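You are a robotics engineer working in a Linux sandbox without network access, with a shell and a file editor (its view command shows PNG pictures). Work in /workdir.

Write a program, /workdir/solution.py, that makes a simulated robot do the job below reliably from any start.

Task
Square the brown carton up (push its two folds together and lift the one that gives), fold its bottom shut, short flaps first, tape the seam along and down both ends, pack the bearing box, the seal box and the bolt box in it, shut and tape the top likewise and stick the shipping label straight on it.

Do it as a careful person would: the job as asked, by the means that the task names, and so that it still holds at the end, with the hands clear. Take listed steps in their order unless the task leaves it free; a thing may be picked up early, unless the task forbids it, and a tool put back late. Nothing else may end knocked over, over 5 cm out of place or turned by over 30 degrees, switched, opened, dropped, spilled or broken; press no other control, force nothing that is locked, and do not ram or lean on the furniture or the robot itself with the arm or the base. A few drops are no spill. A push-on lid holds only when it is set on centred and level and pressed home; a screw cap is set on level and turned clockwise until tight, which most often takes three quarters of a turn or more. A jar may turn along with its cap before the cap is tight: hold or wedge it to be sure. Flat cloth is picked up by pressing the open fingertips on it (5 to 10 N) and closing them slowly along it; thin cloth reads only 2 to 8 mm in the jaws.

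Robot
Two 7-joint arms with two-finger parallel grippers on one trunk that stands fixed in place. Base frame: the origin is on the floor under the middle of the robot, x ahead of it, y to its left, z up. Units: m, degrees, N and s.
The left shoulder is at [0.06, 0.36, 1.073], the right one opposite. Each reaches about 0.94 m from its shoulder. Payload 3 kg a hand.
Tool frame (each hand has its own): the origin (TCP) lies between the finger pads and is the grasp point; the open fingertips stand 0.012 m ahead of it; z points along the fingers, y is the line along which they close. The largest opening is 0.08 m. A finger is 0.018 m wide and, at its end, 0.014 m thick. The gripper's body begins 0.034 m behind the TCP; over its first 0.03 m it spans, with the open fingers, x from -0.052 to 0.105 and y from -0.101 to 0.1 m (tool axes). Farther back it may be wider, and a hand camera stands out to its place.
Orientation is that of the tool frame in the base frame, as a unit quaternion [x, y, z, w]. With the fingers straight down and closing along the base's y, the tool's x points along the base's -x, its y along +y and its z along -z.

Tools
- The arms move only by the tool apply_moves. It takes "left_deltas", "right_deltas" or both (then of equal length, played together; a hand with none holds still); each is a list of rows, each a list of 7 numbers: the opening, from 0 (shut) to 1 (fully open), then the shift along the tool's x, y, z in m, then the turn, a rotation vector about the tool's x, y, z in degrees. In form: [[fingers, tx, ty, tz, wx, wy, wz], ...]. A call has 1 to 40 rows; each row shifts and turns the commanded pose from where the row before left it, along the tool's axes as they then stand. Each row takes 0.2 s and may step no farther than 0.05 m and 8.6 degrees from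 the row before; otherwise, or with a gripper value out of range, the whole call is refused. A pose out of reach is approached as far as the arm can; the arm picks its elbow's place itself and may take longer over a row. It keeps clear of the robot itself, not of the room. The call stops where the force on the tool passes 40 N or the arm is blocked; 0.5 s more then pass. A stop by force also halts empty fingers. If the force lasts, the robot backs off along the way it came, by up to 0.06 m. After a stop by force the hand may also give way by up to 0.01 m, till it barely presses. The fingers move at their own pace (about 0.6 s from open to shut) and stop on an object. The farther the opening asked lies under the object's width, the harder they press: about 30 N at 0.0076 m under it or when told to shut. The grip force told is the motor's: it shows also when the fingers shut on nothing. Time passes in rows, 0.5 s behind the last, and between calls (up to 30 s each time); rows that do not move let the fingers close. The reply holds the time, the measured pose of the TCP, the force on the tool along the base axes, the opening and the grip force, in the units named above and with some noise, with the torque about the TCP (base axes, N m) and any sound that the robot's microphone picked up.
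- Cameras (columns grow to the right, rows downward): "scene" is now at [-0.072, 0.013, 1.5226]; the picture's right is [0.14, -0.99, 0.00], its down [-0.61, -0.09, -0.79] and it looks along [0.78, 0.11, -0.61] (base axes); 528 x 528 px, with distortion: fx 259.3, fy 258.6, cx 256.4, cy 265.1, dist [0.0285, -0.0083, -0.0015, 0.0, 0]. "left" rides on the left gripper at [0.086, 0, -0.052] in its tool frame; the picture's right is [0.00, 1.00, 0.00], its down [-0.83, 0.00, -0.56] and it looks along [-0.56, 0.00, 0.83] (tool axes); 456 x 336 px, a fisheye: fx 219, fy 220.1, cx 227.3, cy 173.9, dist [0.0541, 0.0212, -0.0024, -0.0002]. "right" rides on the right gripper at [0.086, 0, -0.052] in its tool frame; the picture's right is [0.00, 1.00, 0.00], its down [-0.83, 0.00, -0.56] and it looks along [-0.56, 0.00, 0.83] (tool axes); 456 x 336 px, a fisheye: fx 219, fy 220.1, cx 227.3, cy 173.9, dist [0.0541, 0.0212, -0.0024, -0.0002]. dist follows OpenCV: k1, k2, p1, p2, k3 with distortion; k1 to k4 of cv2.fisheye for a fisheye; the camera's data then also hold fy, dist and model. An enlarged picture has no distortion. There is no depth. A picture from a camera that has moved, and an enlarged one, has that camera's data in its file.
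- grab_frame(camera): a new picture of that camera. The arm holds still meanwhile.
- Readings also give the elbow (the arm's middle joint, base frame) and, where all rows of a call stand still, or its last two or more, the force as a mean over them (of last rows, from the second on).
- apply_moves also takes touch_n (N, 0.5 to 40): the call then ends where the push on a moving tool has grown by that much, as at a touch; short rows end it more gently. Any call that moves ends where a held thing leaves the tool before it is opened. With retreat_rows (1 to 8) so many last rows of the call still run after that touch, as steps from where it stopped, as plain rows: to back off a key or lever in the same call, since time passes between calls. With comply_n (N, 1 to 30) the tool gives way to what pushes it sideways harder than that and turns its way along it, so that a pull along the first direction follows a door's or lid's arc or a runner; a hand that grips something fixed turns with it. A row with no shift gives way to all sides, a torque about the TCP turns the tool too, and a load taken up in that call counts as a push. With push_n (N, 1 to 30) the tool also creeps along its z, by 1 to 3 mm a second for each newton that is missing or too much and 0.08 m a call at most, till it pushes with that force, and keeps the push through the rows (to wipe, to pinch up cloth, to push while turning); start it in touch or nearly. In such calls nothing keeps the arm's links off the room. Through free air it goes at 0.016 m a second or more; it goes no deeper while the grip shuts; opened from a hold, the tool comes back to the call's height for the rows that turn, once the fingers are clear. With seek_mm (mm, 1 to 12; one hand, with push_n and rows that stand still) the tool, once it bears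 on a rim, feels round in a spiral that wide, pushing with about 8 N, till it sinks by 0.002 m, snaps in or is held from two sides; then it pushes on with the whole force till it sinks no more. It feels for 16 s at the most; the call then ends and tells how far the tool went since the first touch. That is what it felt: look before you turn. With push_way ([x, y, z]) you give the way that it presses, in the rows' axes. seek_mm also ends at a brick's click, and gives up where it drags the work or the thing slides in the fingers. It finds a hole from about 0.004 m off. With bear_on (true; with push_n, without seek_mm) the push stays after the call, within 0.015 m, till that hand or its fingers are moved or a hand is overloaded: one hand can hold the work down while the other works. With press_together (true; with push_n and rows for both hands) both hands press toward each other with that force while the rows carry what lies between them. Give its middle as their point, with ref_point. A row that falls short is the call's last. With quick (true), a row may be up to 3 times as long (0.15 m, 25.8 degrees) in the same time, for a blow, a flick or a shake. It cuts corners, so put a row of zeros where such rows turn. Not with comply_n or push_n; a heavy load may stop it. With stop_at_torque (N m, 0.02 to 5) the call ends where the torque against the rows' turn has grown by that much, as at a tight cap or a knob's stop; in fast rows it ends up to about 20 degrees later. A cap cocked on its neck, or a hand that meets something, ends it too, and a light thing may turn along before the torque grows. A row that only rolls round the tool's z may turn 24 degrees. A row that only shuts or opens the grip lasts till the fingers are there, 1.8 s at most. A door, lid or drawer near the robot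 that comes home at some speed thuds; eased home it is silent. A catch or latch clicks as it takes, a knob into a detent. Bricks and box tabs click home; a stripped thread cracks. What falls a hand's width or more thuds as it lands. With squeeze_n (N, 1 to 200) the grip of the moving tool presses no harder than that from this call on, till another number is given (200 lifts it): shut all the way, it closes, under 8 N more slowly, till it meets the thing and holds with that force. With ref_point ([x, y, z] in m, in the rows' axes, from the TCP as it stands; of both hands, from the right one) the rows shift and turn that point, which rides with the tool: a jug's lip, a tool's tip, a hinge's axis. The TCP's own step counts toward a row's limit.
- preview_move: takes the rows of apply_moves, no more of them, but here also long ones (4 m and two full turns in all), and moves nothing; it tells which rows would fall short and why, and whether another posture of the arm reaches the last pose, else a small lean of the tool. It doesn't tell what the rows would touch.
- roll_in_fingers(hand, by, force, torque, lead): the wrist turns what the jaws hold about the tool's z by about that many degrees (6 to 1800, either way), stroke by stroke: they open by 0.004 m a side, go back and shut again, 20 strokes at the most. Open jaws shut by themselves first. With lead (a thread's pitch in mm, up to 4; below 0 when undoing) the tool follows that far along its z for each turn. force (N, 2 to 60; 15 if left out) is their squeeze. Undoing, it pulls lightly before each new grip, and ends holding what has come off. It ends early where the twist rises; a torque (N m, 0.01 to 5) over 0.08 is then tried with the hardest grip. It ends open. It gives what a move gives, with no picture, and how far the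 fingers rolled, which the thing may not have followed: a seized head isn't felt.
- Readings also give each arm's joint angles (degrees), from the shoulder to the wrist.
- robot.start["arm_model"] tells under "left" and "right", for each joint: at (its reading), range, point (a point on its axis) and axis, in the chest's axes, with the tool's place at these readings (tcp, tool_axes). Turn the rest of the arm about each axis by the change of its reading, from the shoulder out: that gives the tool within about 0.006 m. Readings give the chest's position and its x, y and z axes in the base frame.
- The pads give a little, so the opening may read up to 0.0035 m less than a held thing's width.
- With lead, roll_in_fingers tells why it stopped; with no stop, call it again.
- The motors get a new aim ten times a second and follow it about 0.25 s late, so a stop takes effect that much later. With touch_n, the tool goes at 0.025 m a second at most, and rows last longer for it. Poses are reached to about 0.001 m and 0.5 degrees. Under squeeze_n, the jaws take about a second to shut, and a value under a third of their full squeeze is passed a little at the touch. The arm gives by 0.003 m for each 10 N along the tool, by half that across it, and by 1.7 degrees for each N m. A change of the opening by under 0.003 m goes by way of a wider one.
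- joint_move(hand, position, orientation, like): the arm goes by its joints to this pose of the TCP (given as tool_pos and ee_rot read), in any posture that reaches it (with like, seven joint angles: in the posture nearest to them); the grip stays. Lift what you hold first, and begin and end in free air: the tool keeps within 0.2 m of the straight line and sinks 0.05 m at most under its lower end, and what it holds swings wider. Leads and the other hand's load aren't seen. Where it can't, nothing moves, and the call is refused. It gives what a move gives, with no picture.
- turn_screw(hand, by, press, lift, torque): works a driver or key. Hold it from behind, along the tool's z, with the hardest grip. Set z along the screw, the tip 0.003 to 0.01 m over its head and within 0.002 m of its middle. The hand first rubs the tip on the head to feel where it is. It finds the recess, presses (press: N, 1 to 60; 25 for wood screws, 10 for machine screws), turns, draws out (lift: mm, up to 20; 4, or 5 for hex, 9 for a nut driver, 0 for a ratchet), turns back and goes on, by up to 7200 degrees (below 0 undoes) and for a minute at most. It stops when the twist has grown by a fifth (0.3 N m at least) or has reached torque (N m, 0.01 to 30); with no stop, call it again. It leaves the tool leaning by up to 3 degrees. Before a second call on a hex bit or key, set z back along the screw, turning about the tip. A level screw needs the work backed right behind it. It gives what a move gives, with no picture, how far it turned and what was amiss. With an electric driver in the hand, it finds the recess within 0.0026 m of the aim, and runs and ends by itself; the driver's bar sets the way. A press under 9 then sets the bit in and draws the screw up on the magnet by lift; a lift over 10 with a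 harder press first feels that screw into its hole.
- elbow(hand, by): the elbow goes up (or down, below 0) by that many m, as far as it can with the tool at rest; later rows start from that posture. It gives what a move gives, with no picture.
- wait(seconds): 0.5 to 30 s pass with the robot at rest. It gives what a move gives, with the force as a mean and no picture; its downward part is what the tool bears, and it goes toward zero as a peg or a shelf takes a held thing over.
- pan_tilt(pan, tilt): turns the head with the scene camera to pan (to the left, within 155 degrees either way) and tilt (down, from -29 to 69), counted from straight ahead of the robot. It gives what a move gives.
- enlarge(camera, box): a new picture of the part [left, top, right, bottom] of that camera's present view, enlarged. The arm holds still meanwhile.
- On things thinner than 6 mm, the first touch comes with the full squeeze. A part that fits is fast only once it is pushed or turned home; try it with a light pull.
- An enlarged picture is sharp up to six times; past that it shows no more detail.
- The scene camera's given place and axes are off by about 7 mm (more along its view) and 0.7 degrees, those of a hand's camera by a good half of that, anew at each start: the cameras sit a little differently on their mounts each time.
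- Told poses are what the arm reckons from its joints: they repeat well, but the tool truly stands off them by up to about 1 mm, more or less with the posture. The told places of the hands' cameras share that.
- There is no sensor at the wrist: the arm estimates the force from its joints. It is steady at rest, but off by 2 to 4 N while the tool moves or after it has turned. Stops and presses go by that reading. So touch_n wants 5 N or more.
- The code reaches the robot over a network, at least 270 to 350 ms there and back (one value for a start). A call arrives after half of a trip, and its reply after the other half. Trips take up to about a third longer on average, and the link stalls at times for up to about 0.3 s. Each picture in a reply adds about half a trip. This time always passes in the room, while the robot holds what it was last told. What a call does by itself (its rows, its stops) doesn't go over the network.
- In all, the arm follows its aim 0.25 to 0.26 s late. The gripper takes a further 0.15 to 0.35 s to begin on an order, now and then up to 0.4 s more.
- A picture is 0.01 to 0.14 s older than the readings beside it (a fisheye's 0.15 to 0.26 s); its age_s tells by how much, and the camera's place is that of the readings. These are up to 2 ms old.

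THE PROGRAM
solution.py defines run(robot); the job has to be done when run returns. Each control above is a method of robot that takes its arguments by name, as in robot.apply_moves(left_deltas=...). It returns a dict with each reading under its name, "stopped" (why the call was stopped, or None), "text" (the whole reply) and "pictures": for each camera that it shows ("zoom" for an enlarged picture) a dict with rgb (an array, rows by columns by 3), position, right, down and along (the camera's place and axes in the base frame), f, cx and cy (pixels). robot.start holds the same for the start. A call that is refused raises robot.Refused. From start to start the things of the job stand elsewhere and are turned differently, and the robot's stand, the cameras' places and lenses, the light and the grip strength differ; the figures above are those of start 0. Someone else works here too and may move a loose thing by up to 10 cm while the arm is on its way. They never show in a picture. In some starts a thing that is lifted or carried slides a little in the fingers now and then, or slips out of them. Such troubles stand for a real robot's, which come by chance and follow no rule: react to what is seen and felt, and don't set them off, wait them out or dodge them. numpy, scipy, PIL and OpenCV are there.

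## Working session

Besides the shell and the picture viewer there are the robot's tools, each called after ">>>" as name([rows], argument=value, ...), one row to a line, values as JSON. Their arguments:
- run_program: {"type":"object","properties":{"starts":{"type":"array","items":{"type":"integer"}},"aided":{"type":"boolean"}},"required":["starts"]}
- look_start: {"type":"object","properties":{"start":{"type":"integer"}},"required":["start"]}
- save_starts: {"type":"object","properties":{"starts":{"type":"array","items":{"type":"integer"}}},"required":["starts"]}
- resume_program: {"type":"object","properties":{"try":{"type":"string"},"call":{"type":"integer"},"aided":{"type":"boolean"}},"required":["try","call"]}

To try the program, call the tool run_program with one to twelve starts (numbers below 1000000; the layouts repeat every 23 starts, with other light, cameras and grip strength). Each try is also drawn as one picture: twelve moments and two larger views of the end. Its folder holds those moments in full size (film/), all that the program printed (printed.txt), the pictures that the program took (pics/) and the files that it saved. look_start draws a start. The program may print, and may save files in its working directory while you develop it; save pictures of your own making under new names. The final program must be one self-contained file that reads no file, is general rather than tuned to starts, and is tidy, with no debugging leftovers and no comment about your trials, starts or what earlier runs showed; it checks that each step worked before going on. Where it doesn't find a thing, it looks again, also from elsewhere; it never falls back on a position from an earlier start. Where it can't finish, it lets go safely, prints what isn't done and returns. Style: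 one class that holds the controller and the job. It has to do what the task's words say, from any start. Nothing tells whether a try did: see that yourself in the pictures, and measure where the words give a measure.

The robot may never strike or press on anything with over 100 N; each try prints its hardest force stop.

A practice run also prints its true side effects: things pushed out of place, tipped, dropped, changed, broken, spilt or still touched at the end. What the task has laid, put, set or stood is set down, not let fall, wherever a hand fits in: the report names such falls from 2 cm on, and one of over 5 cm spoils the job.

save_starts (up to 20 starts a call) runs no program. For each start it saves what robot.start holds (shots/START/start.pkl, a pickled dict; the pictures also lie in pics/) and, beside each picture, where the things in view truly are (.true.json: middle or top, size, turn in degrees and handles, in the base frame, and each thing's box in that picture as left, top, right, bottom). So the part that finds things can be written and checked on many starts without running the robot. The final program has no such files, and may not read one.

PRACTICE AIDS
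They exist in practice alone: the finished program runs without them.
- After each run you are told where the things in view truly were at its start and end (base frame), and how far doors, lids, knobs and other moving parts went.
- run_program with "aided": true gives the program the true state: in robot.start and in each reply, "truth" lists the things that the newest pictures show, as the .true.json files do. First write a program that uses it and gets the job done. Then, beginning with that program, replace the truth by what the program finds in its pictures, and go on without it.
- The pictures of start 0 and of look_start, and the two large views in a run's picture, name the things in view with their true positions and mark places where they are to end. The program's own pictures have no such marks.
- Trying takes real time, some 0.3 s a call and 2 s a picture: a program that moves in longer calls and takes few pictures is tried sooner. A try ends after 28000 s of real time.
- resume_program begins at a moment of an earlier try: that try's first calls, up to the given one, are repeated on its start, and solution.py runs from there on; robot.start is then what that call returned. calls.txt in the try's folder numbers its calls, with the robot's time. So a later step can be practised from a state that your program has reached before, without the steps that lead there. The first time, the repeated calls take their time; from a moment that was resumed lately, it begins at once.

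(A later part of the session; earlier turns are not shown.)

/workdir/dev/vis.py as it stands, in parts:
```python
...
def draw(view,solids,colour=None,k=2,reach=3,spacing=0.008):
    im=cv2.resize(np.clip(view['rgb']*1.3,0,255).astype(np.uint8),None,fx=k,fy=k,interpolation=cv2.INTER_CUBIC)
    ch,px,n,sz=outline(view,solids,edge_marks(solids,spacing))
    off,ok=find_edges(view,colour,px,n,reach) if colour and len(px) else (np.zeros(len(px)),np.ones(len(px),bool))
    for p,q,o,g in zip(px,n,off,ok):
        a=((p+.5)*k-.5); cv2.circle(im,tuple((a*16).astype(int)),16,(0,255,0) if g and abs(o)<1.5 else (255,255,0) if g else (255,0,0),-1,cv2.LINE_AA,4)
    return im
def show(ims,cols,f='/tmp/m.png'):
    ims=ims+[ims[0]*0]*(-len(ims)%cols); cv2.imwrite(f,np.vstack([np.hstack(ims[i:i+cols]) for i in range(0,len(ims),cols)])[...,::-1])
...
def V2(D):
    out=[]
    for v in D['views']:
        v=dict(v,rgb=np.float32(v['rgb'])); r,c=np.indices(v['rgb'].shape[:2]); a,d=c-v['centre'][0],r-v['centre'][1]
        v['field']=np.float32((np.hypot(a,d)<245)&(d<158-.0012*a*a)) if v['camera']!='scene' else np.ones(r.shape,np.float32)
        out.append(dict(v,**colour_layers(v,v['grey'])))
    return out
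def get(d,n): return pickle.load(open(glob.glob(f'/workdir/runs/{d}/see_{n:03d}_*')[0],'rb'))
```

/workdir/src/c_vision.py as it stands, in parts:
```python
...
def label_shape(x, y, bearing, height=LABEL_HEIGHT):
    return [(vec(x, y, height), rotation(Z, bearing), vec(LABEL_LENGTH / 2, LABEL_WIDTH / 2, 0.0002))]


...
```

>>> run_program(starts=[0,5,7,24,25,26,27,29], aided=true)

```text
start 0: the program ran to its end; ended at 1264 s after 552 calls; force stops 0; side effects: none; picture: runs/064_start0/film.png
truly, at the start (base frame, m): brown carton middle [0.674, 0.072, 0.742], turned -89.0 degrees; bearing box middle [0.608, 0.341, 0.752], turned -78.0 degrees; brown carton inside top [0.63, 0.071, 0.818], turned -89.0 degrees; seal box middle [0.603, 0.251, 0.75], turned -85.0 degrees; bolt box middle [0.924, 0.163, 0.757], turned -101.0 degrees; shipping label middle [0.768, 0.316, 0.815], turned -56.0 degrees; brown carton back bottom flap middle [0.589, -0.08, 0.751], turned to 0.0 degrees (shut 90.0, open 0.0); brown carton back wall middle [0.678, -0.078, 0.751], turned to 178.0 degrees (shut 90.0, open 0.0); brown carton front bottom flap middle [0.585, 0.07, 0.742], turned to 0.0 degrees (shut 90.0, open 0.0); brown carton left bottom flap middle [0.589, 0.1, 0.748], turned to 0.0 degrees (shut 90.0, open 0.0); brown carton back top flap middle [0.766, -0.076, 0.751], turned to 0.0 degrees (shut 90.0, open 0.0); label feeder middle [0.79, 0.331, 0.777], turned -56.0 degrees; brown carton left wall middle [0.673, 0.102, 0.748], turned to 2.0 degrees (shut 90.0, open 0.0); brown carton front top flap middle [0.763, 0.074, 0.742], turned to 0.0 degrees (shut 90.0, open 0.0); brown carton left top flap middle [0.758, 0.104, 0.748], turned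 to 0.0 degrees (shut 90.0, open 0.0)
truly, at the end (base frame, m): brown carton middle [0.624, -0.13, 0.792], turned 150.0 degrees; shipping label middle [0.675, -0.032, 0.845], turned -120.0 degrees; brown carton left top flap middle [0.718, -0.098, 0.839], turned to 89.7 degrees (shut 90.0, open 0.0); brown carton right top flap middle [0.601, -0.026, 0.839], turned to 89.7 degrees (shut 90.0, open 0.0); brown carton front top flap middle [0.643, -0.097, 0.843], turned to 90.0 degrees (shut 90.0, open 0.0); brown carton back top flap middle [0.676, -0.027, 0.843], turned to 90.0 degrees (shut 90.0, open 0.0); brown carton right wall middle [0.567, -0.008, 0.792], turned to 87.5 degrees (shut 90.0, open 0.0); brown carton left wall middle [0.752, -0.116, 0.792], turned to 87.5 degrees (shut 90.0, open 0.0); brown carton back wall middle [0.695, 0.006, 0.792], turned to 92.5 degrees (shut 90.0, open 0.0); blue tape gun middle [0.857, -0.372, 0.769], turned 2.0 degrees
truly, parts that move: brown carton back bottom flap turns from 90 (shut) to 0 (open) degrees: 0 at the start, 0 to 90.3 on the way, 90 at the end; brown carton back wall turns from 90 (shut) to 0 (open) degrees: 178 at the start, 45 to 178 on the way, 92.5 at the end; brown carton front bottom flap turns from 90 (shut) to 0 (open) degrees: 0 at the start, 0 to 90.4 on the way, 90 at the end; brown carton left bottom flap turns from 90 (shut) to 0 (open) degrees: 0 at the start, 0 to 109.4 on the way, 89.7 at the end; brown carton back top flap turns from 90 (shut) to 0 (open) degrees: 0 at the start, -77.8 to 90.3 on the way, 90 at the end; brown carton left wall turns from 90 (shut) to 0 (open) degrees: 2 at the start, 2 to 135 on the way, 87.5 at the end; brown carton front top flap turns from 90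 (shut) to 0 (open) degrees: 0 at the start, -78.3 to 90.4 on the way, 90 at the end; brown carton left top flap turns from 90 (shut) to 0 (open) degrees: 0 at the start, -75.5 to 107 on the way, 89.7 at the end
Setback in taking the tape gun: stopped in row 31 (right hand): the held thing left the tool; the commanded pose is now the measured one
Setback in sticking the label on: the label has moved

start 5: the program ran to its end; ended at 1058 s after 504 calls; force stops 0; side effects: pk carton back top is still touched; pk carton front top is still touched; picture: runs/064_start5/film.png
truly, at the start (base frame, m): brown carton middle [0.667, 0.054, 0.742], turned -71.0 degrees; bearing box middle [0.779, 0.391, 0.752], turned -92.0 degrees; brown carton inside top [0.625, 0.04, 0.818], turned -71.0 degrees; seal box middle [0.748, 0.278, 0.75], turned -64.0 degrees; bolt box middle [0.908, 0.168, 0.757], turned -105.0 degrees; shipping label middle [0.917, 0.313, 0.815], turned -101.0 degrees; brown carton left bottom flap middle [0.577, 0.055, 0.748], turned to 0.0 degrees (shut 90.0, open 0.0); brown carton front bottom flap middle [0.583, 0.026, 0.742], turned to 0.0 degrees (shut 90.0, open 0.0); brown carton back bottom flap middle [0.631, -0.116, 0.751], turned to 0.0 degrees (shut 90.0, open 0.0); brown carton left wall middle [0.657, 0.083, 0.748], turned to 2.0 degrees (shut 90.0, open 0.0); brown carton back wall middle [0.715, -0.088, 0.751], turned to 178.0 degrees (shut 90.0, open 0.0)
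truly, at the end (base frame, m): brown carton middle [0.624, -0.13, 0.792], turned 150.0 degrees; bolt box middle [0.664, -0.058, 0.804], turned -121.0 degrees; shipping label middle [0.917, 0.313, 0.815], turned -101.0 degrees; brown carton right top flap middle [0.602, -0.026, 0.839], turned to 89.7 degrees (shut 90.0, open 0.0); brown carton right wall middle [0.568, -0.008, 0.792], turned to 87.5 degrees (shut 90.0, open 0.0); brown carton back top flap middle [0.677, -0.027, 0.843], turned to 90.0 degrees (shut 90.0, open 0.0); brown carton front top flap middle [0.643, -0.097, 0.843], turned to 89.9 degrees (shut 90.0, open 0.0); brown carton back wall middle [0.696, 0.006, 0.792], turned to 92.5 degrees (shut 90.0, open 0.0); brown carton back bottom flap middle [0.677, -0.027, 0.742], turned to 90.0 degrees (shut 90.0, open 0.0); brown carton left top flap middle [0.718, -0.098, 0.839], turned to 89.7 degrees (shut 90.0, open 0.0); brown carton front bottom flap middle [0.643, -0.097, 0.742], turned to 90.0 degrees (shut 90.0, open 0.0); brown carton left bottom flap middle [0.718, -0.098, 0.745], turned to 89.7 degrees (shut 90.0, open 0.0); brown carton left wall middle [0.752, -0.116, 0.792], turned to 87.5 degrees (shut 90.0, open 0.0); blue tape gun middle [0.956, -0.219, 0.767], turned -74.0 degrees
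truly, parts that move: brown carton left bottom flap turns from 90 (shut) to 0 (open) degrees: 0 at the start, 0 to 109.9 on the way, 89.7 at the end; brown carton front bottom flap turns from 90 (shut) to 0 (open) degrees: 0 at the start, -0.1 to 90.4 on the way, 90 at the end; brown carton back bottom flap turns from 90 (shut) to 0 (open) degrees: 0 at the start, -0.2 to 90.3 on the way, 90 at the end; brown carton left wall turns from 90 (shut) to 0 (open) degrees: 2 at the start, 2 to 135 on the way, 87.5 at the end; brown carton back wall turns from 90 (shut) to 0 (open) degrees: 178 at the start, 45 to 178 on the way, 92.5 at the end; brown carton right bottom flap turns from 90 (shut) to 0 (open) degrees: -0 at the start, -0 to 107.9 on the way, 89.7 at the end; brown carton left top flap turns from 90 (shut) to 0 (open) degrees: 0 at the start, -74.1 to 106.8 on the way, 89.7 at the end; brown carton front top flap turns from 90 (shut) to 0 (open) degrees: 0 at the start, -77.4 to 90.4 on the way, 89.9 at the end
Setback in shutting and taping the bottom: stopped in row 40 (right hand): the held thing left the tool; the commanded pose is now the measured one
Setback in packing the seal box: the seal box has moved
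Setback in packing the seal box: stopped in row 9 (left hand): the held thing left the tool; the commanded pose is now the measured one
Setback in taking the tape gun: the tape gun is not to be seen
Setback in taking the tape gun: the tape gun is not to be seen
Setback in taking the tape gun: the tape gun is not to be seen
Setback in taking the tape gun: the tape gun is not to be seen

start 7: the program ran to its end; ended at 1244 s after 540 calls; force stops 0; side effects: none; picture: runs/064_start7/film.png
truly, at the start (base frame, m): bearing box middle [0.659, 0.329, 0.752], turned -95.0 degrees; brown carton inside top [0.68, 0.029, 0.818], turned -94.0 degrees; seal box middle [0.658, 0.219, 0.75], turned -99.0 degrees; bolt box middle [0.922, 0.164, 0.757], turned -95.0 degrees; shipping label middle [0.751, 0.272, 0.815], turned -81.0 degrees; brown carton back bottom flap middle [0.624, -0.117, 0.751], turned to 0.0 degrees (shut 90.0, open 0.0); brown carton back wall middle [0.713, -0.124, 0.751], turned to 178.0 degrees (shut 90.0, open 0.0); brown carton back top flap middle [0.802, -0.131, 0.751], turned to 0.0 degrees (shut 90.0, open 0.0); brown carton front bottom flap middle [0.636, 0.032, 0.742], turned to 0.0 degrees (shut 90.0, open 0.0); brown carton left bottom flap middle [0.642, 0.062, 0.748], turned to 0.0 degrees (shut 90.0, open 0.0); blue tape gun middle [0.81, -0.353, 0.769], turned 2.0 degrees; brown carton left wall middle [0.727, 0.055, 0.748], turned to 2.0 degrees (shut 90.0, open 0.0); label feeder middle [0.777, 0.276, 0.777], turned -81.0 degrees; brown carton front top flap middle [0.813, 0.019, 0.742], turned to 0.0 degrees (shut 90.0, open 0.0); brown carton left top flap middle [0.812, 0.049, 0.748], turned to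 0.0 degrees (shut 90.0, open 0.0)
truly, at the end (base frame, m): brown carton middle [0.624, -0.129, 0.792], turned 150.0 degrees; shipping label middle [0.676, -0.033, 0.845], turned -120.0 degrees; brown carton left top flap middle [0.718, -0.097, 0.839], turned to 89.7 degrees (shut 90.0, open 0.0); brown carton right top flap middle [0.601, -0.026, 0.839], turned to 89.7 degrees (shut 90.0, open 0.0); brown carton front top flap middle [0.643, -0.096, 0.843], turned to 90.0 degrees (shut 90.0, open 0.0); brown carton back top flap middle [0.676, -0.026, 0.843], turned to 90.0 degrees (shut 90.0, open 0.0); brown carton right wall middle [0.567, -0.008, 0.792], turned to 87.6 degrees (shut 90.0, open 0.0); brown carton left wall middle [0.752, -0.115, 0.792], turned to 87.6 degrees (shut 90.0, open 0.0); brown carton back wall middle [0.695, 0.007, 0.792], turned to 92.4 degrees (shut 90.0, open 0.0); blue tape gun middle [0.812, -0.353, 0.769], turned 2.0 degrees; label feeder middle [0.777, 0.276, 0.777], turned -81.0 degrees
truly, parts that move: brown carton back bottom flap turns from 90 (shut) to 0 (open) degrees: 0 at the start, 0 to 90.3 on the way, 89.9 at the end; brown carton back wall turns from 90 (shut) to 0 (open) degrees: 178 at the start, 45 to 178 on the way, 92.4 at the end; brown carton back top flap turns from 90 (shut) to 0 (open) degrees: 0 at the start, -78.1 to 90.3 on the way, 90 at the end; brown carton front bottom flap turns from 90 (shut) to 0 (open) degrees: 0 at the start, 0 to 90.4 on the way, 89.9 at the end; brown carton left bottom flap turns from 90 (shut) to 0 (open) degrees: 0 at the start, 0 to 108.6 on the way, 89.7 at the end; brown carton left wall turns from 90 (shut) to 0 (open) degrees: 2 at the start, 2 to 135 on the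 way, 87.6 at the end; brown carton front top flap turns from 90 (shut) to 0 (open) degrees: 0 at the start, -78.4 to 90.4 on the way, 90 at the end; brown carton left top flap turns from 90 (shut) to 0 (open) degrees: 0 at the start, -74.7 to 107.7 on the way, 89.7 at the end
Setback in sticking the label on: the label has moved

start 24: the program ran to its end; ended at 1292 s after 579 calls; force stops 0; side effects: none; picture: runs/064_start24/film.png
truly, at the start (base frame, m): brown carton middle [0.667, 0.077, 0.742], turned -89.0 degrees; bearing box middle [0.609, 0.339, 0.752], turned -65.0 degrees; brown carton inside top [0.622, 0.076, 0.818], turned -89.0 degrees; seal box middle [0.66, 0.25, 0.75], turned -120.0 degrees; bolt box middle [0.894, 0.223, 0.757], turned -91.0 degrees; shipping label middle [0.788, 0.394, 0.815], turned -128.0 degrees; brown carton back bottom flap middle [0.581, -0.075, 0.751], turned to 0.0 degrees (shut 90.0, open 0.0); brown carton back wall middle [0.67, -0.073, 0.751], turned to 178.0 degrees (shut 90.0, open 0.0); brown carton front bottom flap middle [0.578, 0.075, 0.742], turned to 0.0 degrees (shut 90.0, open 0.0); brown carton left bottom flap middle [0.582, 0.105, 0.748], turned to 0.0 degrees (shut 90.0, open 0.0); label feeder middle [0.808, 0.378, 0.777], turned -128.0 degrees; brown carton back top flap middle [0.758, -0.072, 0.751], turned to 0.0 degrees (shut 90.0, open 0.0); brown carton left wall middle [0.666, 0.107, 0.748], turned to 2.0 degrees (shut 90.0, open 0.0)
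truly, at the end (base frame, m): brown carton middle [0.624, -0.131, 0.793], turned 150.0 degrees; shipping label middle [0.676, -0.032, 0.845], turned -120.0 degrees; brown carton left top flap middle [0.719, -0.099, 0.839], turned to 89.7 degrees (shut 90.0, open 0.0); brown carton front top flap middle [0.643, -0.098, 0.843], turned to 90.0 degrees (shut 90.0, open 0.0); brown carton right top flap middle [0.602, -0.027, 0.839], turned to 89.7 degrees (shut 90.0, open 0.0); brown carton back top flap middle [0.678, -0.029, 0.843], turned to 90.0 degrees (shut 90.0, open 0.0); brown carton left wall middle [0.753, -0.117, 0.792], turned to 87.9 degrees (shut 90.0, open 0.0); brown carton right wall middle [0.568, -0.009, 0.792], turned to 87.9 degrees (shut 90.0, open 0.0); brown carton back wall middle [0.697, 0.004, 0.792], turned to 92.1 degrees (shut 90.0, open 0.0); blue tape gun middle [0.803, -0.324, 0.769], turned 37.0 degrees
truly, parts that move: brown carton back bottom flap turns from 90 (shut) to 0 (open) degrees: 0 at the start, 0 to 90.3 on the way, 89.9 at the end; brown carton back wall turns from 90 (shut) to 0 (open) degrees: 178 at the start, 45 to 178 on the way, 92.1 at the end; brown carton front bottom flap turns from 90 (shut) to 0 (open) degrees: 0 at the start, 0 to 90.5 on the way, 89.9 at the end; brown carton left bottom flap turns from 90 (shut) to 0 (open) degrees: 0 at the start, 0 to 110.7 on the way, 89.7 at the end; brown carton back top flap turns from 90 (shut) to 0 (open) degrees: 0 at the start, -78.6 to 90.3 on the way, 90 at the end; brown carton left wall turns from 90 (shut) to 0 (open) degrees: 2 at the start, 2 to 135 on the way, 87.9 at the end; brown carton left top flap turns from 90 (shut) to 0 (open) degrees: 0 at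 the start, -75 to 107.2 on the way, 89.7 at the end; brown carton front top flap turns from 90 (shut) to 0 (open) degrees: 0 at the start, -78 to 90.4 on the way, 90 at the end
Setback in packing the bearing box: the bearing box is not in the hand
Setback in sticking the label on: the label is not to be seen
Setback in sticking the label on: the label is not to be seen

start 25: the program ran to its end; ended at 1224 s after 536 calls; force stops 0; side effects: none; picture: runs/064_start25/film.png
truly, at the start (base frame, m): brown carton middle [0.742, 0.026, 0.742], turned -102.0 degrees; bearing box middle [0.654, 0.356, 0.752], turned -101.0 degrees; brown carton inside top [0.698, 0.035, 0.818], turned -102.0 degrees; seal box middle [0.601, 0.225, 0.75], turned -121.0 degrees; bolt box middle [0.922, 0.173, 0.757], turned -86.0 degrees; shipping label middle [0.788, 0.367, 0.815], turned -62.0 degrees; brown carton back bottom flap middle [0.625, -0.103, 0.751], turned to 0.0 degrees (shut 90.0, open 0.0); brown carton right bottom flap middle [0.623, -0.133, 0.744], turned to -0.0 degrees (shut 90.0, open 0.0); brown carton back wall middle [0.712, -0.121, 0.751], turned to 178.0 degrees (shut 90.0, open 0.0); label feeder middle [0.811, 0.38, 0.777], turned -62.0 degrees; brown carton front bottom flap middle [0.655, 0.044, 0.742], turned to 0.0 degrees (shut 90.0, open 0.0); brown carton left bottom flap middle [0.665, 0.073, 0.748], turned to 0.0 degrees (shut 90.0, open 0.0); brown carton back top flap middle [0.799, -0.139, 0.751], turned to 0.0 degrees (shut 90.0, open 0.0); brown carton left wall middle [0.748, 0.056, 0.748], turned to 2.0 degrees (shut 90.0, open 0.0)
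truly, at the end (base frame, m): brown carton middle [0.624, -0.131, 0.792], turned 150.0 degrees; shipping label middle [0.677, -0.034, 0.845], turned -121.0 degrees; brown carton left top flap middle [0.719, -0.1, 0.839], turned to 89.7 degrees (shut 90.0, open 0.0); brown carton front top flap middle [0.643, -0.098, 0.843], turned to 90.0 degrees (shut 90.0, open 0.0); brown carton right top flap middle [0.602, -0.027, 0.839], turned to 89.7 degrees (shut 90.0, open 0.0); brown carton back top flap middle [0.677, -0.029, 0.843], turned to 90.0 degrees (shut 90.0, open 0.0); brown carton left wall middle [0.752, -0.117, 0.792], turned to 87.5 degrees (shut 90.0, open 0.0); brown carton right wall middle [0.568, -0.009, 0.792], turned to 87.5 degrees (shut 90.0, open 0.0); brown carton back wall middle [0.696, 0.004, 0.792], turned to 92.5 degrees (shut 90.0, open 0.0); blue tape gun middle [0.836, -0.389, 0.769], turned 4.0 degrees
truly, parts that move: brown carton back bottom flap turns from 90 (shut) to 0 (open) degrees: 0 at the start, -0.2 to 90.3 on the way, 90 at the end; brown carton right bottom flap turns from 90 (shut) to 0 (open) degrees: -0 at the start, -0 to 109.6 on the way, 89.7 at the end; brown carton back wall turns from 90 (shut) to 0 (open) degrees: 178 at the start, 45 to 178 on the way, 92.5 at the end; brown carton front bottom flap turns from 90 (shut) to 0 (open) degrees: 0 at the start, -0.1 to 90.4 on the way, 89.9 at the end; brown carton left bottom flap turns from 90 (shut) to 0 (open) degrees: 0 at the start, 0 to 109.7 on the way, 89.7 at the end; brown carton back top flap turns from 90 (shut) to 0 (open) degrees: 0 at the start, -77.9 to 90.3 on the way, 90 at the end; brown carton left wall turns from 90 (shut) to 0 (open) degrees: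 2 at the start, 2 to 135 on the way, 87.5 at the end; brown carton left top flap turns from 90 (shut) to 0 (open) degrees: 0 at the start, -74 to 108.1 on the way, 89.7 at the end
Setback in sticking the label on: the label has moved

start 26: the program ran to its end; ended at 1217 s after 532 calls; force stops 0; side effects: none; picture: runs/064_start26/film.png
truly, at the start (base frame, m): bearing box middle [0.669, 0.358, 0.752], turned -86.0 degrees; brown carton inside top [0.631, 0.051, 0.818], turned -98.0 degrees; seal box middle [0.623, 0.212, 0.75], turned -89.0 degrees; bolt box middle [0.901, 0.151, 0.757], turned -84.0 degrees; shipping label middle [0.76, 0.254, 0.815], turned -98.0 degrees; brown carton back bottom flap middle [0.568, -0.092, 0.751], turned to 0.0 degrees (shut 90.0, open 0.0); brown carton front bottom flap middle [0.587, 0.057, 0.742], turned to 0.0 degrees (shut 90.0, open 0.0); label feeder middle [0.786, 0.25, 0.777], turned -98.0 degrees; brown carton left bottom flap middle [0.595, 0.086, 0.748], turned to 0.0 degrees (shut 90.0, open 0.0); brown carton back wall middle [0.656, -0.103, 0.751], turned to 178.0 degrees (shut 90.0, open 0.0); brown carton left wall middle [0.679, 0.075, 0.748], turned to 2.0 degrees (shut 90.0, open 0.0)
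truly, at the end (base frame, m): brown carton middle [0.623, -0.132, 0.792], turned 149.0 degrees; shipping label middle [0.677, -0.035, 0.845], turned -121.0 degrees; brown carton left top flap middle [0.718, -0.101, 0.839], turned to 89.7 degrees (shut 90.0, open 0.0); brown carton front top flap middle [0.643, -0.1, 0.843], turned to 90.0 degrees (shut 90.0, open 0.0); brown carton right top flap middle [0.602, -0.028, 0.839], turned to 89.7 degrees (shut 90.0, open 0.0); brown carton back top flap middle [0.677, -0.03, 0.843], turned to 90.0 degrees (shut 90.0, open 0.0); brown carton left wall middle [0.752, -0.12, 0.792], turned to 87.5 degrees (shut 90.0, open 0.0); brown carton right wall middle [0.568, -0.01, 0.792], turned to 87.5 degrees (shut 90.0, open 0.0); brown carton back wall middle [0.697, 0.003, 0.792], turned to 92.5 degrees (shut 90.0, open 0.0); blue tape gun middle [0.785, -0.341, 0.769], turned 11.0 degrees; label feeder middle [0.786, 0.25, 0.777], turned -98.0 degrees
truly, parts that move: brown carton back bottom flap turns from 90 (shut) to 0 (open) degrees: 0 at the start, 0 to 90.3 on the way, 90 at the end; brown carton front bottom flap turns from 90 (shut) to 0 (open) degrees: 0 at the start, 0 to 90.4 on the way, 90 at the end; brown carton left bottom flap turns from 90 (shut) to 0 (open) degrees: 0 at the start, 0 to 109.8 on the way, 89.7 at the end; brown carton back wall turns from 90 (shut) to 0 (open) degrees: 178 at the start, 45 to 178 on the way, 92.5 at the end; brown carton left wall turns from 90 (shut) to 0 (open) degrees: 2 at the start, 2 to 135 on the way, 87.5 at the end; brown carton back top flap turns from 90 (shut) to 0 (open) degrees: 0 at the start, -78.5 to 90.3 on the way, 90 at the end; brown carton left top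 flap turns from 90 (shut) to 0 (open) degrees: 0 at the start, -75.4 to 107.7 on the way, 89.7 at the end; brown carton right bottom flap turns from 90 (shut) to 0 (open) degrees: -0 at the start, -0 to 110.3 on the way, 89.7 at the end
Setback in sticking the label on: the label has moved

start 27: the program ran to its end; ended at 1145 s after 500 calls; force stops 0; side effects: none; picture: runs/064_start27/film.png
truly, at the start (base frame, m): brown carton middle [0.643, 0.066, 0.742], turned -90.0 degrees; bearing box middle [0.713, 0.386, 0.752], turned -73.0 degrees; brown carton inside top [0.599, 0.065, 0.818], turned -90.0 degrees; seal box middle [0.637, 0.227, 0.75], turned -79.0 degrees; bolt box middle [0.897, 0.248, 0.757], turned -80.0 degrees; shipping label middle [0.749, 0.268, 0.815], turned -100.0 degrees; brown carton back bottom flap middle [0.555, -0.085, 0.751], turned to 0.0 degrees (shut 90.0, open 0.0); brown carton back wall middle [0.644, -0.084, 0.751], turned to 178.0 degrees (shut 90.0, open 0.0); brown carton front bottom flap middle [0.555, 0.065, 0.742], turned to 0.0 degrees (shut 90.0, open 0.0); brown carton left bottom flap middle [0.558, 0.095, 0.748], turned to 0.0 degrees (shut 90.0, open 0.0); brown carton left wall middle [0.643, 0.096, 0.748], turned to 2.0 degrees (shut 90.0, open 0.0); label feeder middle [0.775, 0.263, 0.777], turned -100.0 degrees; brown carton back top flap middle [0.733, -0.084, 0.751], turned to 0.0 degrees (shut 90.0, open 0.0); brown carton front top flap middle [0.732, 0.066, 0.742], turned to 0.0 degrees (shut 90.0, open 0.0); brown carton left top flap middle [0.728, 0.096, 0.748], turned to 0.0 degrees (shut 90.0, open 0.0)
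truly, at the end (base frame, m): brown carton middle [0.625, -0.133, 0.793], turned 149.0 degrees; shipping label middle [0.679, -0.034, 0.845], turned -121.0 degrees; brown carton left top flap middle [0.721, -0.103, 0.839], turned to 89.7 degrees (shut 90.0, open 0.0); brown carton front top flap middle [0.645, -0.1, 0.843], turned to 90.0 degrees (shut 90.0, open 0.0); brown carton right top flap middle [0.605, -0.029, 0.839], turned to 89.7 degrees (shut 90.0, open 0.0); brown carton back top flap middle [0.68, -0.031, 0.843], turned to 90.0 degrees (shut 90.0, open 0.0); brown carton left wall middle [0.754, -0.121, 0.792], turned to 87.6 degrees (shut 90.0, open 0.0); brown carton right wall middle [0.571, -0.011, 0.792], turned to 87.6 degrees (shut 90.0, open 0.0); brown carton back wall middle [0.7, 0.001, 0.792], turned to 92.4 degrees (shut 90.0, open 0.0); blue tape gun middle [0.747, -0.342, 0.769], turned 4.0 degrees; label feeder middle [0.775, 0.263, 0.777], turned -100.0 degrees; leaflet middle [1.047, -0.111, 0.873], turned -88.0 degrees
truly, parts that move: brown carton back bottom flap turns from 90 (shut) to 0 (open) degrees: 0 at the start, -0.2 to 90.3 on the way, 89.9 at the end; brown carton back wall turns from 90 (shut) to 0 (open) degrees: 178 at the start, 45 to 178 on the way, 92.4 at the end; brown carton front bottom flap turns from 90 (shut) to 0 (open) degrees: 0 at the start, -0.1 to 90.4 on the way, 89.9 at the end; brown carton left bottom flap turns from 90 (shut) to 0 (open) degrees: 0 at the start, 0 to 108.5 on the way, 89.7 at the end; brown carton left wall turns from 90 (shut) to 0 (open) degrees: 2 at the start, 2 to 135 on the way, 87.6 at the end; brown carton back top flap turns from 90 (shut) to 0 (open) degrees: 0 at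 the start, -77.8 to 90.3 on the way, 90 at the end; brown carton front top flap turns from 90 (shut) to 0 (open) degrees: 0 at the start, -77.9 to 90.3 on the way, 90 at the end; brown carton left top flap turns from 90 (shut) to 0 (open) degrees: 0 at the start, -74.4 to 106.7 on the way, 89.7 at the end
Setback in shutting and taping the bottom: a pose was out of reach

start 29: the program ran to its end; ended at 1206 s after 531 calls; force stops 0; side effects: none; picture: runs/064_start29/film.png
truly, at the start (base frame, m): brown carton middle [0.667, 0.03, 0.742], turned -77.0 degrees; bearing box middle [0.671, 0.323, 0.752], turned -65.0 degrees; brown carton inside top [0.624, 0.019, 0.818], turned -77.0 degrees; seal box middle [0.788, 0.245, 0.75], turned -123.0 degrees; bolt box middle [0.917, 0.19, 0.757], turned -104.0 degrees; shipping label middle [0.787, 0.388, 0.815], turned -85.0 degrees; label feeder middle [0.813, 0.39, 0.777], turned -85.0 degrees; brown carton left bottom flap middle [0.578, 0.039, 0.748], turned to 0.0 degrees (shut 90.0, open 0.0); brown carton front bottom flap middle [0.581, 0.009, 0.742], turned to 0.0 degrees (shut 90.0, open 0.0); brown carton back bottom flap middle [0.615, -0.137, 0.751], turned to 0.0 degrees (shut 90.0, open 0.0); brown carton left wall middle [0.66, 0.059, 0.748], turned to 2.0 degrees (shut 90.0, open 0.0); brown carton back wall middle [0.702, -0.116, 0.751], turned to 178.0 degrees (shut 90.0, open 0.0)
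truly, at the end (base frame, m): brown carton middle [0.622, -0.131, 0.793], turned 149.0 degrees; shipping label middle [0.675, -0.033, 0.845], turned -121.0 degrees; brown carton left top flap middle [0.717, -0.099, 0.839], turned to 89.7 degrees (shut 90.0, open 0.0); brown carton right top flap middle [0.6, -0.027, 0.839], turned to 89.7 degrees (shut 90.0, open 0.0); brown carton front top flap middle [0.642, -0.098, 0.843], turned to 90.0 degrees (shut 90.0, open 0.0); brown carton back top flap middle [0.675, -0.028, 0.843], turned to 90.0 degrees (shut 90.0, open 0.0); brown carton right wall middle [0.566, -0.009, 0.792], turned to 87.5 degrees (shut 90.0, open 0.0); brown carton left wall middle [0.751, -0.117, 0.792], turned to 87.5 degrees (shut 90.0, open 0.0); brown carton back wall middle [0.695, 0.005, 0.792], turned to 92.5 degrees (shut 90.0, open 0.0); blue tape gun middle [0.801, -0.373, 0.769], turned 24.0 degrees
truly, parts that move: brown carton left bottom flap turns from 90 (shut) to 0 (open) degrees: 0 at the start, 0 to 112.5 on the way, 89.7 at the end; brown carton front bottom flap turns from 90 (shut) to 0 (open) degrees: 0 at the start, 0 to 90.4 on the way, 89.9 at the end; brown carton back bottom flap turns from 90 (shut) to 0 (open) degrees: 0 at the start, 0 to 90.3 on the way, 89.9 at the end; brown carton left wall turns from 90 (shut) to 0 (open) degrees: 2 at the start, 2 to 135 on the way, 87.5 at the end; brown carton back wall turns from 90 (shut) to 0 (open) degrees: 178 at the start, 45 to 178 on the way, 92.5 at the end; brown carton back top flap turns from 90 (shut) to 0 (open) degrees: 0 at the start, -78.7 to 90.3 on the way, 90 at the end; brown carton right bottom flap turns from 90 (shut) to 0 (open) degrees: -0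 at the start, -0 to 107.1 on the way, 89.7 at the end; brown carton left top flap turns from 90 (shut) to 0 (open) degrees: 0 at the start, -74.5 to 106.5 on the way, 89.7 at the end
Setback in sticking the label on: the label has moved
```

```bash
cd /workdir; for r in 0 5 7 24 25 26 27 29; do echo "--- $r"; grep -E "SETBACK|HANDLE|CONF!|SEE!|FAILED|LABEL True" runs/064_start$r/log.txt | cut -c1-125 | head -14; done
```

```text
--- 0
    SEE! 14 carton [661 -63  61  92  92 105  61  98] a0.71 err [ -1.   3.   1.   2.   2.  15. -28.   8.] cpu 1.7
SETBACK RuntimeError('stopped in row 31 (right hand): the held thing left the tool; the commanded pose is now the measured on
    HANDLE 19 [-1.7 -1.5  0.4] a0.95 [60.7  0.9  7.2] [-32.8  17.   -3.3]
    CONF! 49 bolt box [-3.  1.] a0.53
    HANDLE 67 [-3.5 -1.   0.6] a1.00 [58.8 -0.   7.6] [-34.5  17.5  -3.9]
    CONF! 70 label [0. 0.] a0.00
SETBACK RuntimeError('the label has moved') {'left': [10, 33, 1, 114, -96, 30, 41], 'right': [-10, -7, 6, 123, 9, 67, -116]}
    LABEL True (array([  0.6745,  -0.033 , -30.3232]), np.float64(0.9919354838709677)) [0.675, -0.032, 0.845] -120.0 0 (array
--- 5
    SEE! 14 carton [662 -66  59  92  90  93  90  93] a0.64 err [1. 0. 0. 2. 0. 3. 0. 4.] cpu 1.7
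    HANDLE 17 [-0.5  1.3  1.2] a0.94 [61.  -0.4  6.4] [-31.5  17.3  -2.8]
SETBACK RuntimeError('stopped in row 40 (right hand): the held thing left the tool; the commanded pose is now the measured on
    CONF! 33 bearing box [-0. -0.] a0.60
    CONF! 39 seal box [0. 0.] a0.00
SETBACK RuntimeError('the seal box has moved') {'left': [-3, 40, 10, 104, -55, 22, -102], 'right': [-10, -7, 6, 123, 9, 67, -
SETBACK RuntimeError('stopped in row 9 (left hand): the held thing left the tool; the commanded pose is now the measured one'
    SEE! 70 tape gun [ 942 -239  108] a0.19 err [-22. -56. 182.] cpu 0.3
    SEE! 71 tape gun [ 918 -177  110] a0.31 err [-46.   6. 184.] cpu 0.3
    SEE! 72 tape gun [ 953 -218   83] a0.14 err [-11. -36. 157.] cpu 0.2
    SEE! 73 tape gun [ 901 -198   51] a0.29 err [-63. -16. 125.] cpu 0.3
SETBACK RuntimeError('the tape gun is not to be seen') {'left': [20, 32, 14, 116, -30, 15, 28], 'right': [4, 25, -6, 84, 2, 8
    SEE! 74 tape gun [ 940 -236  109] a0.21 err [-24. -53. 183.] cpu 0.3
    SEE! 75 tape gun [ 936 -221  110] a0.16 err [-28. -38. 184.] cpu 0.2
--- 7
    SEE! 14 carton [661 -64  60  92  91  93  90  91] a0.67 err [-0.  1. -0.  2.  1.  2.  0.  1.] cpu 1.7
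    HANDLE 17 [-3.3 -0.2  0.9] a0.96 [59.2 -0.4  6.3] [-33.2  16.6  -4.3]
    CONF! 47 bolt box [-4. -1.] a0.60
    HANDLE 65 [-3.2  0.1  0.9] a0.94 [59.3 -0.2  6.2] [-34.1  17.9  -3.8]
    CONF! 68 label [0. 0.] a0.00
SETBACK RuntimeError('the label has moved') {'left': [-2, 31, 10, 118, -132, 20, 51], 'right': [-10, -7, 6, 123, 9, 68, -116]
    LABEL True (array([  0.676 ,  -0.0332, -29.9799]), np.float64(1.0)) [0.676, -0.033, 0.845] -120.0 0 (array([ 0.7264, -0.0
--- 24
    SEE! 14 carton [659 -65  59  91  94  96  90  95] a0.64 err [-1. -0. -1.  1.  4.  6.  0.  5.] cpu 1.8
    HANDLE 17 [-4.1  1.2  1.1] a0.89 [58.6  0.3  7.1] [-33.9  18.   -3.2]
SETBACK RuntimeError('the bearing box is not in the hand') {'left': [-36, 51, 47, 110, -64, 69, -16], 'right': [-10, -7, 6, 1
    HANDLE 68 [-4.6  0.5  1. ] a0.88 [59.3  0.2  6.2] [-34.1  17.1  -4.4]
    SEE! 70 label [993 212  -2] a0.54 err [ 205. -182.   36.] cpu 0.1
    SEE! 75 label [996 223  12] a0.29 err [320. 255.  42.] cpu 0.1
    SEE! 76 label [991 222  15] a0.29 err [315. 254.  45.] cpu 0.1
    SEE! 77 label [1002  230    2] a0.29 err [326. 262.  32.] cpu 0.1
    SEE! 78 label [982 212  25] a0.20 err [306. 244.  55.] cpu 0.1
SETBACK RuntimeError('the label is not to be seen') {'left': [21, 27, -17, 82, 9, 84, 3], 'right': [-13, -7, 9, 123, 9, 67, -
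    SEE! 80 label [995 223  13] a0.27 err [319. 255.  43.] cpu 0.1
    SEE! 81 label [991 224  13] a0.28 err [315. 256.  43.] cpu 0.1
    SEE! 82 label [962 227   4] a0.15 err [286. 259.  34.] cpu 0.1
    SEE! 83 label [969 206  27] a0.16 err [293. 238.  57.] cpu 0.1
--- 25
    HANDLE 17 [-1.6  1.4  0.4] a0.97 [60.5 -0.3  7.6] [-32.7  17.3  -3.9]
    CONF! 33 bearing box [-2. -1.] a0.60
    HANDLE 62 [-0.8  1.4  0.3] a0.97 [61.3 -0.6  7.5] [-31.   17.   -3.7]
    SEE! 64 label [788 368  28] a0.70 err [ 0.  1. -0.] cpu 0.1
    CONF! 65 label [0. 0.] a0.00
SETBACK RuntimeError('the label has moved') {'left': [10, 35, -8, 112, -108, 19, 45], 'right': [-12, -7, 7, 123, 9, 67, -116]
    SEE! 67 label [788 368  28] a0.70 err [ 0.  1. -0.] cpu 0.1
    LABEL True (array([  0.6785,  -0.0339, -30.7002]), np.float64(1.0)) [0.677, -0.034, 0.845] -121.0 0 (array([ 0.7279, -0.0
--- 26
    HANDLE 17 [ 0.  -0.1  5.3] a0.94 [61.   0.1  1.2] [-32.3  17.1  -1.5]
    CONF! 44 bolt box [ 0. -5.] a0.81
    CONF! 48 carton [-6. -5.] a0.71
    HANDLE 62 [-2.   1.2  1.2] a0.90 [59.5  0.2  6.6] [-33.9  16.9  -3.8]
    CONF! 65 label [ 2. -2.] a0.36
SETBACK RuntimeError('the label has moved') {'left': [54, 42, -41, 116, 147, 18, -31], 'right': [-12, -7, 8, 123, 9, 67, -116
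    LABEL True (array([  0.6783,  -0.0358, -31.1187]), np.float64(1.0)) [0.677, -0.035, 0.845] -121.0 0 (array([ 0.7285, -0.0
--- 27
    SEE! 14 carton [662 -66  59  92  92  94  90  95] a0.67 err [-1.  2. -0.  2.  2.  4.  0.  5.] cpu 1.6
    HANDLE 17 [-1.9  0.3  8.5] a0.93 [59.5  0.7 -1.5] [-34.4  17.3   0.5]
SETBACK RuntimeError('a pose was out of reach') {'left': [-11, 60, 53, 74, -10, 65, -92], 'right': [-49, 78, 90, 147, -5, -33
    HANDLE 62 [-1.7  1.3  1.3] a0.91 [59.7  0.4  6.6] [-33.7  17.6  -3.5]
    LABEL True (array([  0.6789,  -0.0331, -31.5715]), np.float64(0.9973190348525469)) [0.679, -0.034, 0.845] -121.0 0 (array
--- 29
    SEE! 14 carton [663 -64  59  92  91  91  90  92] a0.67 err [-0.  2. -0.  2.  1.  1.  0.  2.] cpu 1.7
    HANDLE 17 [-3.   0.5  0.6] a0.92 [59.6  0.3  8. ] [-33.7  17.   -3.8]
    SEE! 30 bearing box [671 322 116] a0.71 err [-0. -1.  1.] cpu 0.2
    CONF! 33 bearing box [-1.  2.] a0.60
    HANDLE 62 [-4.   0.4  0.5] a0.98 [57.8  0.5  6.9] [-34.6  17.5  -3.6]
    SEE! 64 label [972 199  -3] a0.53 err [ 185. -189.   -8.] cpu 0.1
    CONF! 66 label [0. 0.] a0.00
SETBACK RuntimeError('the label has moved') {'left': [47, 48, -45, 112, 142, 17, -19], 'right': [-10, -7, 6, 123, 9, 68, -116
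    SEE! 68 label [970 199  -3] a0.47 err [ 183. -189.   -8.] cpu 0.1
    LABEL True (array([  0.6742,  -0.0333, -30.7189]), np.float64(0.9865951742627346)) [0.675, -0.033, 0.845] -121.0 0 (array
```

```bash
cd /workdir && grep -B9 -A6 -m1 SETBACK runs/064_start5/log.txt | cut -c1-150; echo; grep -B8 -A3 "held thing left the tool; the commanded pose is now the measured one')" runs/064_start5/log.txt | tail -13 | cut -c1-150; echo ---27; grep -B6 -A12 -m1 SETBACK runs/064_start27/log.txt | cut -c1-210; echo ---24; grep -B7 -A3 -m1 SETBACK runs/064_start24/log.txt | cut -c1-140; grep -E "LABEL|carton \[" runs/064_start24/log.txt | tail -8 | cut -c1-220
```

```text
  tape_seam:1389       t416 | r [ 486   38 1040] e[-0.9  0.   0.2] F[-1  1 -7] o23 w87.5[90.1,90.1,89.8,89.8]
  tape_seam:1389       t418 | r [ 494   34 1044] e[-0.6  0.4 -0.1] F[-1  2 -4] o23 w87.5[90.1,90.1,89.8,89.8]
      TEXT ['heard: snap']
  tape_seam:1389       t419 | r [ 501   29 1048] e[-0.3  0.1  0.1] F[-3  0 -5] o23 w87.5[90.1,90.1,89.8,89.8]
    HEARD 1 {'snap'} [60  3  7] [-34  16  -4]
  tape_seam:1391       t421 | r [ 449   60 1040] e[-0.2 -0.8  0. ] F[-1 -1 -6] o23 w87.5[90.1,90.1,89.8,89.8]
  tape_seam:1392       t422 | l [714  21 986] e[-0.2 -0.4 -0.3] F[ 2 -2  6] o80 w87.5[90.1,90.1,89.8,89.8]
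      TEXT ['heard: thud', 'stopped in row 40 (right hand): the held thing left the tool; the commanded pose is now the measured one']
  put_gun_back:1334    t431 | r [ 744 -321  999] e[0. 0. 0.] F[0 2 0] o0 w87.5[90.1,90.1,89.8,89.8]
SETBACK RuntimeError('stopped in row 40 (right hand): the held thing left the tool; the commanded pose is now the measured one') {'left': [-14, 58, 55
  withdraw:814         t432 | l [714  21 986] e[-0.5 -1.   0.3] F[1 0 6] o80 w87.5[90.1,90.1,89.8,89.8]
  withdraw:815         t434 | l [ 720   31 1023] e[-0.4 -0.7  1. ] F[2 0 6] o80 w87.5[90.1,90.1,89.8,89.8]
  withdraw:814         t436 | r [ 742 -322  999] e[-1.2 -1.7 -0.2] F[0 0 0] o12 w87.5[90.1,90.1,89.8,89.8]
  withdraw:815         t437 | r [ 742 -337 1033] e[-0.8 -1.7  0.5] F[-3  2 -3] o12 w87.5[90.1,90.1,89.8,89.8]
  park:791             t438 | l [ 719   32 1086] e[-0.7 -0.4  0. ] F[1 0 6] o80 | r [ 743 -337 1086] e[-0.4 -1.7 -0. ] F[ 1  0 -2] o12 w87.5[90.1,90.1
  park:799             t447 | r [ 713 -222 1167] e[0.2 0.2 0.2] F[2 1 1] o80 w87.5[90.1,90.1,89.8,89.8]

--
  pack_box:1515        jm left [  3  28   8  93 -29  72 -56]
  pack_box:1516        t682 | l [706 321 831] e[ 0.1 -0.5  0.1] F[-3  0  0] o72 w87.5[-38.0,-38.3,-36.1,-36.8]
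    CONF 44 seal box [-0.  0.] a0.67
  pack_box:1518        t685 | l [706 321 761] e[0.4 0.  0.4] F[-2 -2  0] o72 w87.5[-38.0,-38.3,-36.1,-36.8]
  pack_box:1519        t686 | l [706 321 761] e[ 0.2 -0.1  0.1] F[-2 -2  0] o51 w87.5[-38.0,-38.3,-36.1,-36.8]
  pack_box:1522        t688 | l [706 321 781] e[-0.1 -0.3 -0.3] F[ 0 -2  0] o51 w87.5[-38.0,-38.3,-36.1,-36.8]
      TEXT ['heard: thud', 'stopped in row 9 (left hand): the held thing left the tool; the commanded pose is now the measured one']
  pack_box:1523        t690 | l [696 257 979] e[0. 0. 0.] F[-2 -4 -1] o0 w87.5[-38.0,-38.3,-36.1,-36.8]
SETBACK RuntimeError('stopped in row 9 (left hand): the held thing left the tool; the commanded pose is now the measured one') {'left': [8, 28, 10, 93
  withdraw:814         t692 | l [696 261 979] e[-0.2  3.8  0.5] F[ 0 -2  0] o12 w87.5[-38.0,-38.3,-36.1,-36.8]
  withdraw:815         t694 | l [ 698  252 1018] e[-0.   3.5  0.8] F[-2 -1  0] o12 w87.5[-38.0,-38.3,-36.1,-36.8]
  withdraw:814         t695 | r [ 562 -372 1093] e[-0.2  0.7 -0.4] F[ 2  2 -2] o80 w87.5[-38.0,-38.3,-36.1,-36.8]
---27
      TEXT ['heard: rip, rip, rip']
      TEXT ['heard: rip']
  tape_seam:1382       t375 | r [ 524    0 1100] e[ -2.5 -15.    3.8] F[0 2 4] o22 w87.6[90.3,90.3,90.0,90.0]
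    HEARD 5 {'rip'} [59 -2 -1] [-34  18   1]
      TEXT ['right hand out of reach, approached as far as the arm can: row 1 (row 1: joint 6 at its end (1 is at the shoulder); short by 0.003 m and 1.0 degrees)']
  tape_seam:1384       t376 | r [ 524    0 1100] e[0. 0. 0.] F[1 2 4] o22 w87.6[90.3,90.3,90.0,90.0]
SETBACK RuntimeError('a pose was out of reach') {'left': [-11, 60, 53, 74, -10, 65, -92], 'right': [-49, 78, 90, 147, -5, -33, 77]}
      TEXT ['heard: snap']
  put_gun_back:1334    t388 | r [ 713 -360  786] e[-4.9  1.4 -8. ] F[ 0 -1 -2] o22 w87.6[90.3,90.3,90.0,90.0]
  put_gun_back:1336    t389 | r [ 713 -360  770] e[-4.1  1.6 -1.7] F[-2  0 10] o22 w87.6[90.3,90.2,89.9,89.9]
  put_gun_back:1337    t391 | r [ 714 -360  769] e[-3.9  1.7 -2. ] F[ 0 -1  1] o56 w87.6[90.2,90.2,89.9,89.9]
  put_gun_back:1339    t393 | r [ 714 -359  862] e[-3.4  2.1 -7.3] F[0 0 2] o56 w87.6[90.2,90.2,89.9,89.9]
  withdraw:814         t394 | l [695 -13 934] e[0.4 0.  0.1] F[ 2 13 14] o80 w87.6[90.2,90.2,89.9,89.9]
  withdraw:815         t396 | l [700  -3 963] e[-0.2 -0.4 -7.4] F[ 2 12  2] o80 w87.6[90.2,90.2,89.9,89.9]
  withdraw:814         t397 | r [ 714 -360  861] e[-3.1  2.  -7.9] F[-1  0  1] o68 w87.6[90.2,90.2,89.9,89.9]
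  withdraw:815         t399 | r [ 715 -361  901] e[-1.8  0.9 -7.9] F[ 0 -1  0] o68 w87.6[90.2,90.2,89.9,89.9]
  park:791             t401 | l [ 700   -4 1079] e[-0.9 -0.8 -7.3] F[ 1 10  1] o80 | r [ 718 -360 1079] e[ 1.   1.6 -7.2] F[-1 -1  1] o68 w87.6[90.2,90.2,89.9,89.9]
  park:799             t409 | r [ 712 -222 1167] e[-0.2  0.2  0.6] F[ 2 -1  3] o80 w87.6[90.2,90.2,89.9,89.9]
    SEE 18 carton [661 -68  59  92  86  98  86  96] a0.79 err [ 0.  1. -0.  2. -4.  8. -3.  6.] cpu 1.3
---24
    SEE 32 bolt box [891 224  89] a0.93 err [-3.  1. -0.] cpu 0.1
    plan left [-49  29  64 111 -45  81 -30] margin 17 cpu 0.3
  pack_box:1515        jm left [-49  29  65 111 -45  81 -30]
  pack_box:1516        t615 | l [606 344 835] e[-0.8 -0.1  0.1] F[-2  2 -4] o76 w87.9[-38.4,-38.8,-36.5,-36.9]
    CONF 33 bearing box [-0.  2.] a0.96
  pack_box:1518        t618 | l [609 343 776] e[ 2.  -1.3 11.4] F[-6  3 26] o75 w87.9[-38.4,-38.8,-36.5,-36.9]
  pack_box:1519        t620 | l [606 344 765] e[-0.5  0.2 -0.1] F[-2  0 -2] o0 w87.9[-38.4,-38.8,-36.5,-36.9]
SETBACK RuntimeError('the bearing box is not in the hand') {'left': [-36, 51, 47, 110, -64, 69, -16], 'right': [-10, -7, 6, 123, 9, 68, -116
  withdraw:814         t621 | r [ 562 -371 1094] e[-0.1  0.3  0.2] F[ 0 -2  2] o80 w87.9[-38.4,-38.8,-36.5,-36.9]
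  withdraw:815         t623 | r [ 563 -374 1134] e[-0.   0.5  0.3] F[ 1 -2  0] o80 w87.9[-38.4,-38.8,-36.5,-36.9]
  withdraw:814         t625 | l [606 344 765] e[-0.5  0.2  0. ] F[-2  0 -2] o12 w87.9[-38.4,-38.8,-36.5,-36.9]
    SEE 69 carton [660 -64  60  87  90  87  91  92] a0.87 err [-1.  0.  0. -3. -0. -3.  1.  2.] cpu 1.4
    LABEL False (array([  0.6777,  -0.0335, -30.4626]), 0.0) [0.788, 0.394, 0.815] -128.0 0 (array([ 0.7269, -0.0624,  0.8471]), np.float64(-30.46256137958374))
    SEE 74 carton [660 -64  60  87  86  87  92  95] a0.81 err [-1.  0.  0. -3. -4. -3.  2.  5.] cpu 1.4
    LABEL False (array([  0.6767,  -0.0326, -30.5059]), np.float64(0.5978552278820375)) [0.676, -0.032, 0.845] -120.0 0 (array([ 0.7271, -0.0623,  0.8471]), np.float64(-30.455187878931895))
    SEE 79 carton [660 -63  59  87  86  88  93  99] a0.82 err [-1.  1.  0. -3. -4. -2.  4.  9.] cpu 1.4
    LABEL False (array([  0.6774,  -0.0328, -30.5047]), np.float64(0.49865951742627346)) [0.676, -0.032, 0.845] -120.0 0 (array([ 0.7271, -0.0623,  0.8471]), np.float64(-30.560779835732106))
    SEE 84 carton [660 -64  59  87  86  87  94 101] a0.82 err [-1.  0. -0. -3. -4. -3.  4. 12.] cpu 1.5
    LABEL True (array([  0.677 ,  -0.0333, -30.6703]), np.float64(0.6568364611260054)) [0.676, -0.032, 0.845] -120.0 0 (array([ 0.7269, -0.0626,  0.8471]), np.float64(-30.70437316554618))
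```

```bash
cd /workdir && cat > /tmp/s.py <<'E'
exec(open('/workdir/dev/vis.py').read())
ims=[]
def add(d,n,k=0,sol=None,col=None):
    D=get(d,n); v=V2(D)[k]; im=draw(v,sol or D.get('solids') or label_shape(0,0,0),col,k=1); ims.append(cv2.resize(im,(600,442)))
add('064_start5',70); add('064_start5',71); add('064_start24',70); add('064_start0',70,col='label'); add('064_start26',65,col='label'); add('064_start24',74)
show(ims,3)
E
python3 /tmp/s.py
```

```text
(no output)
```

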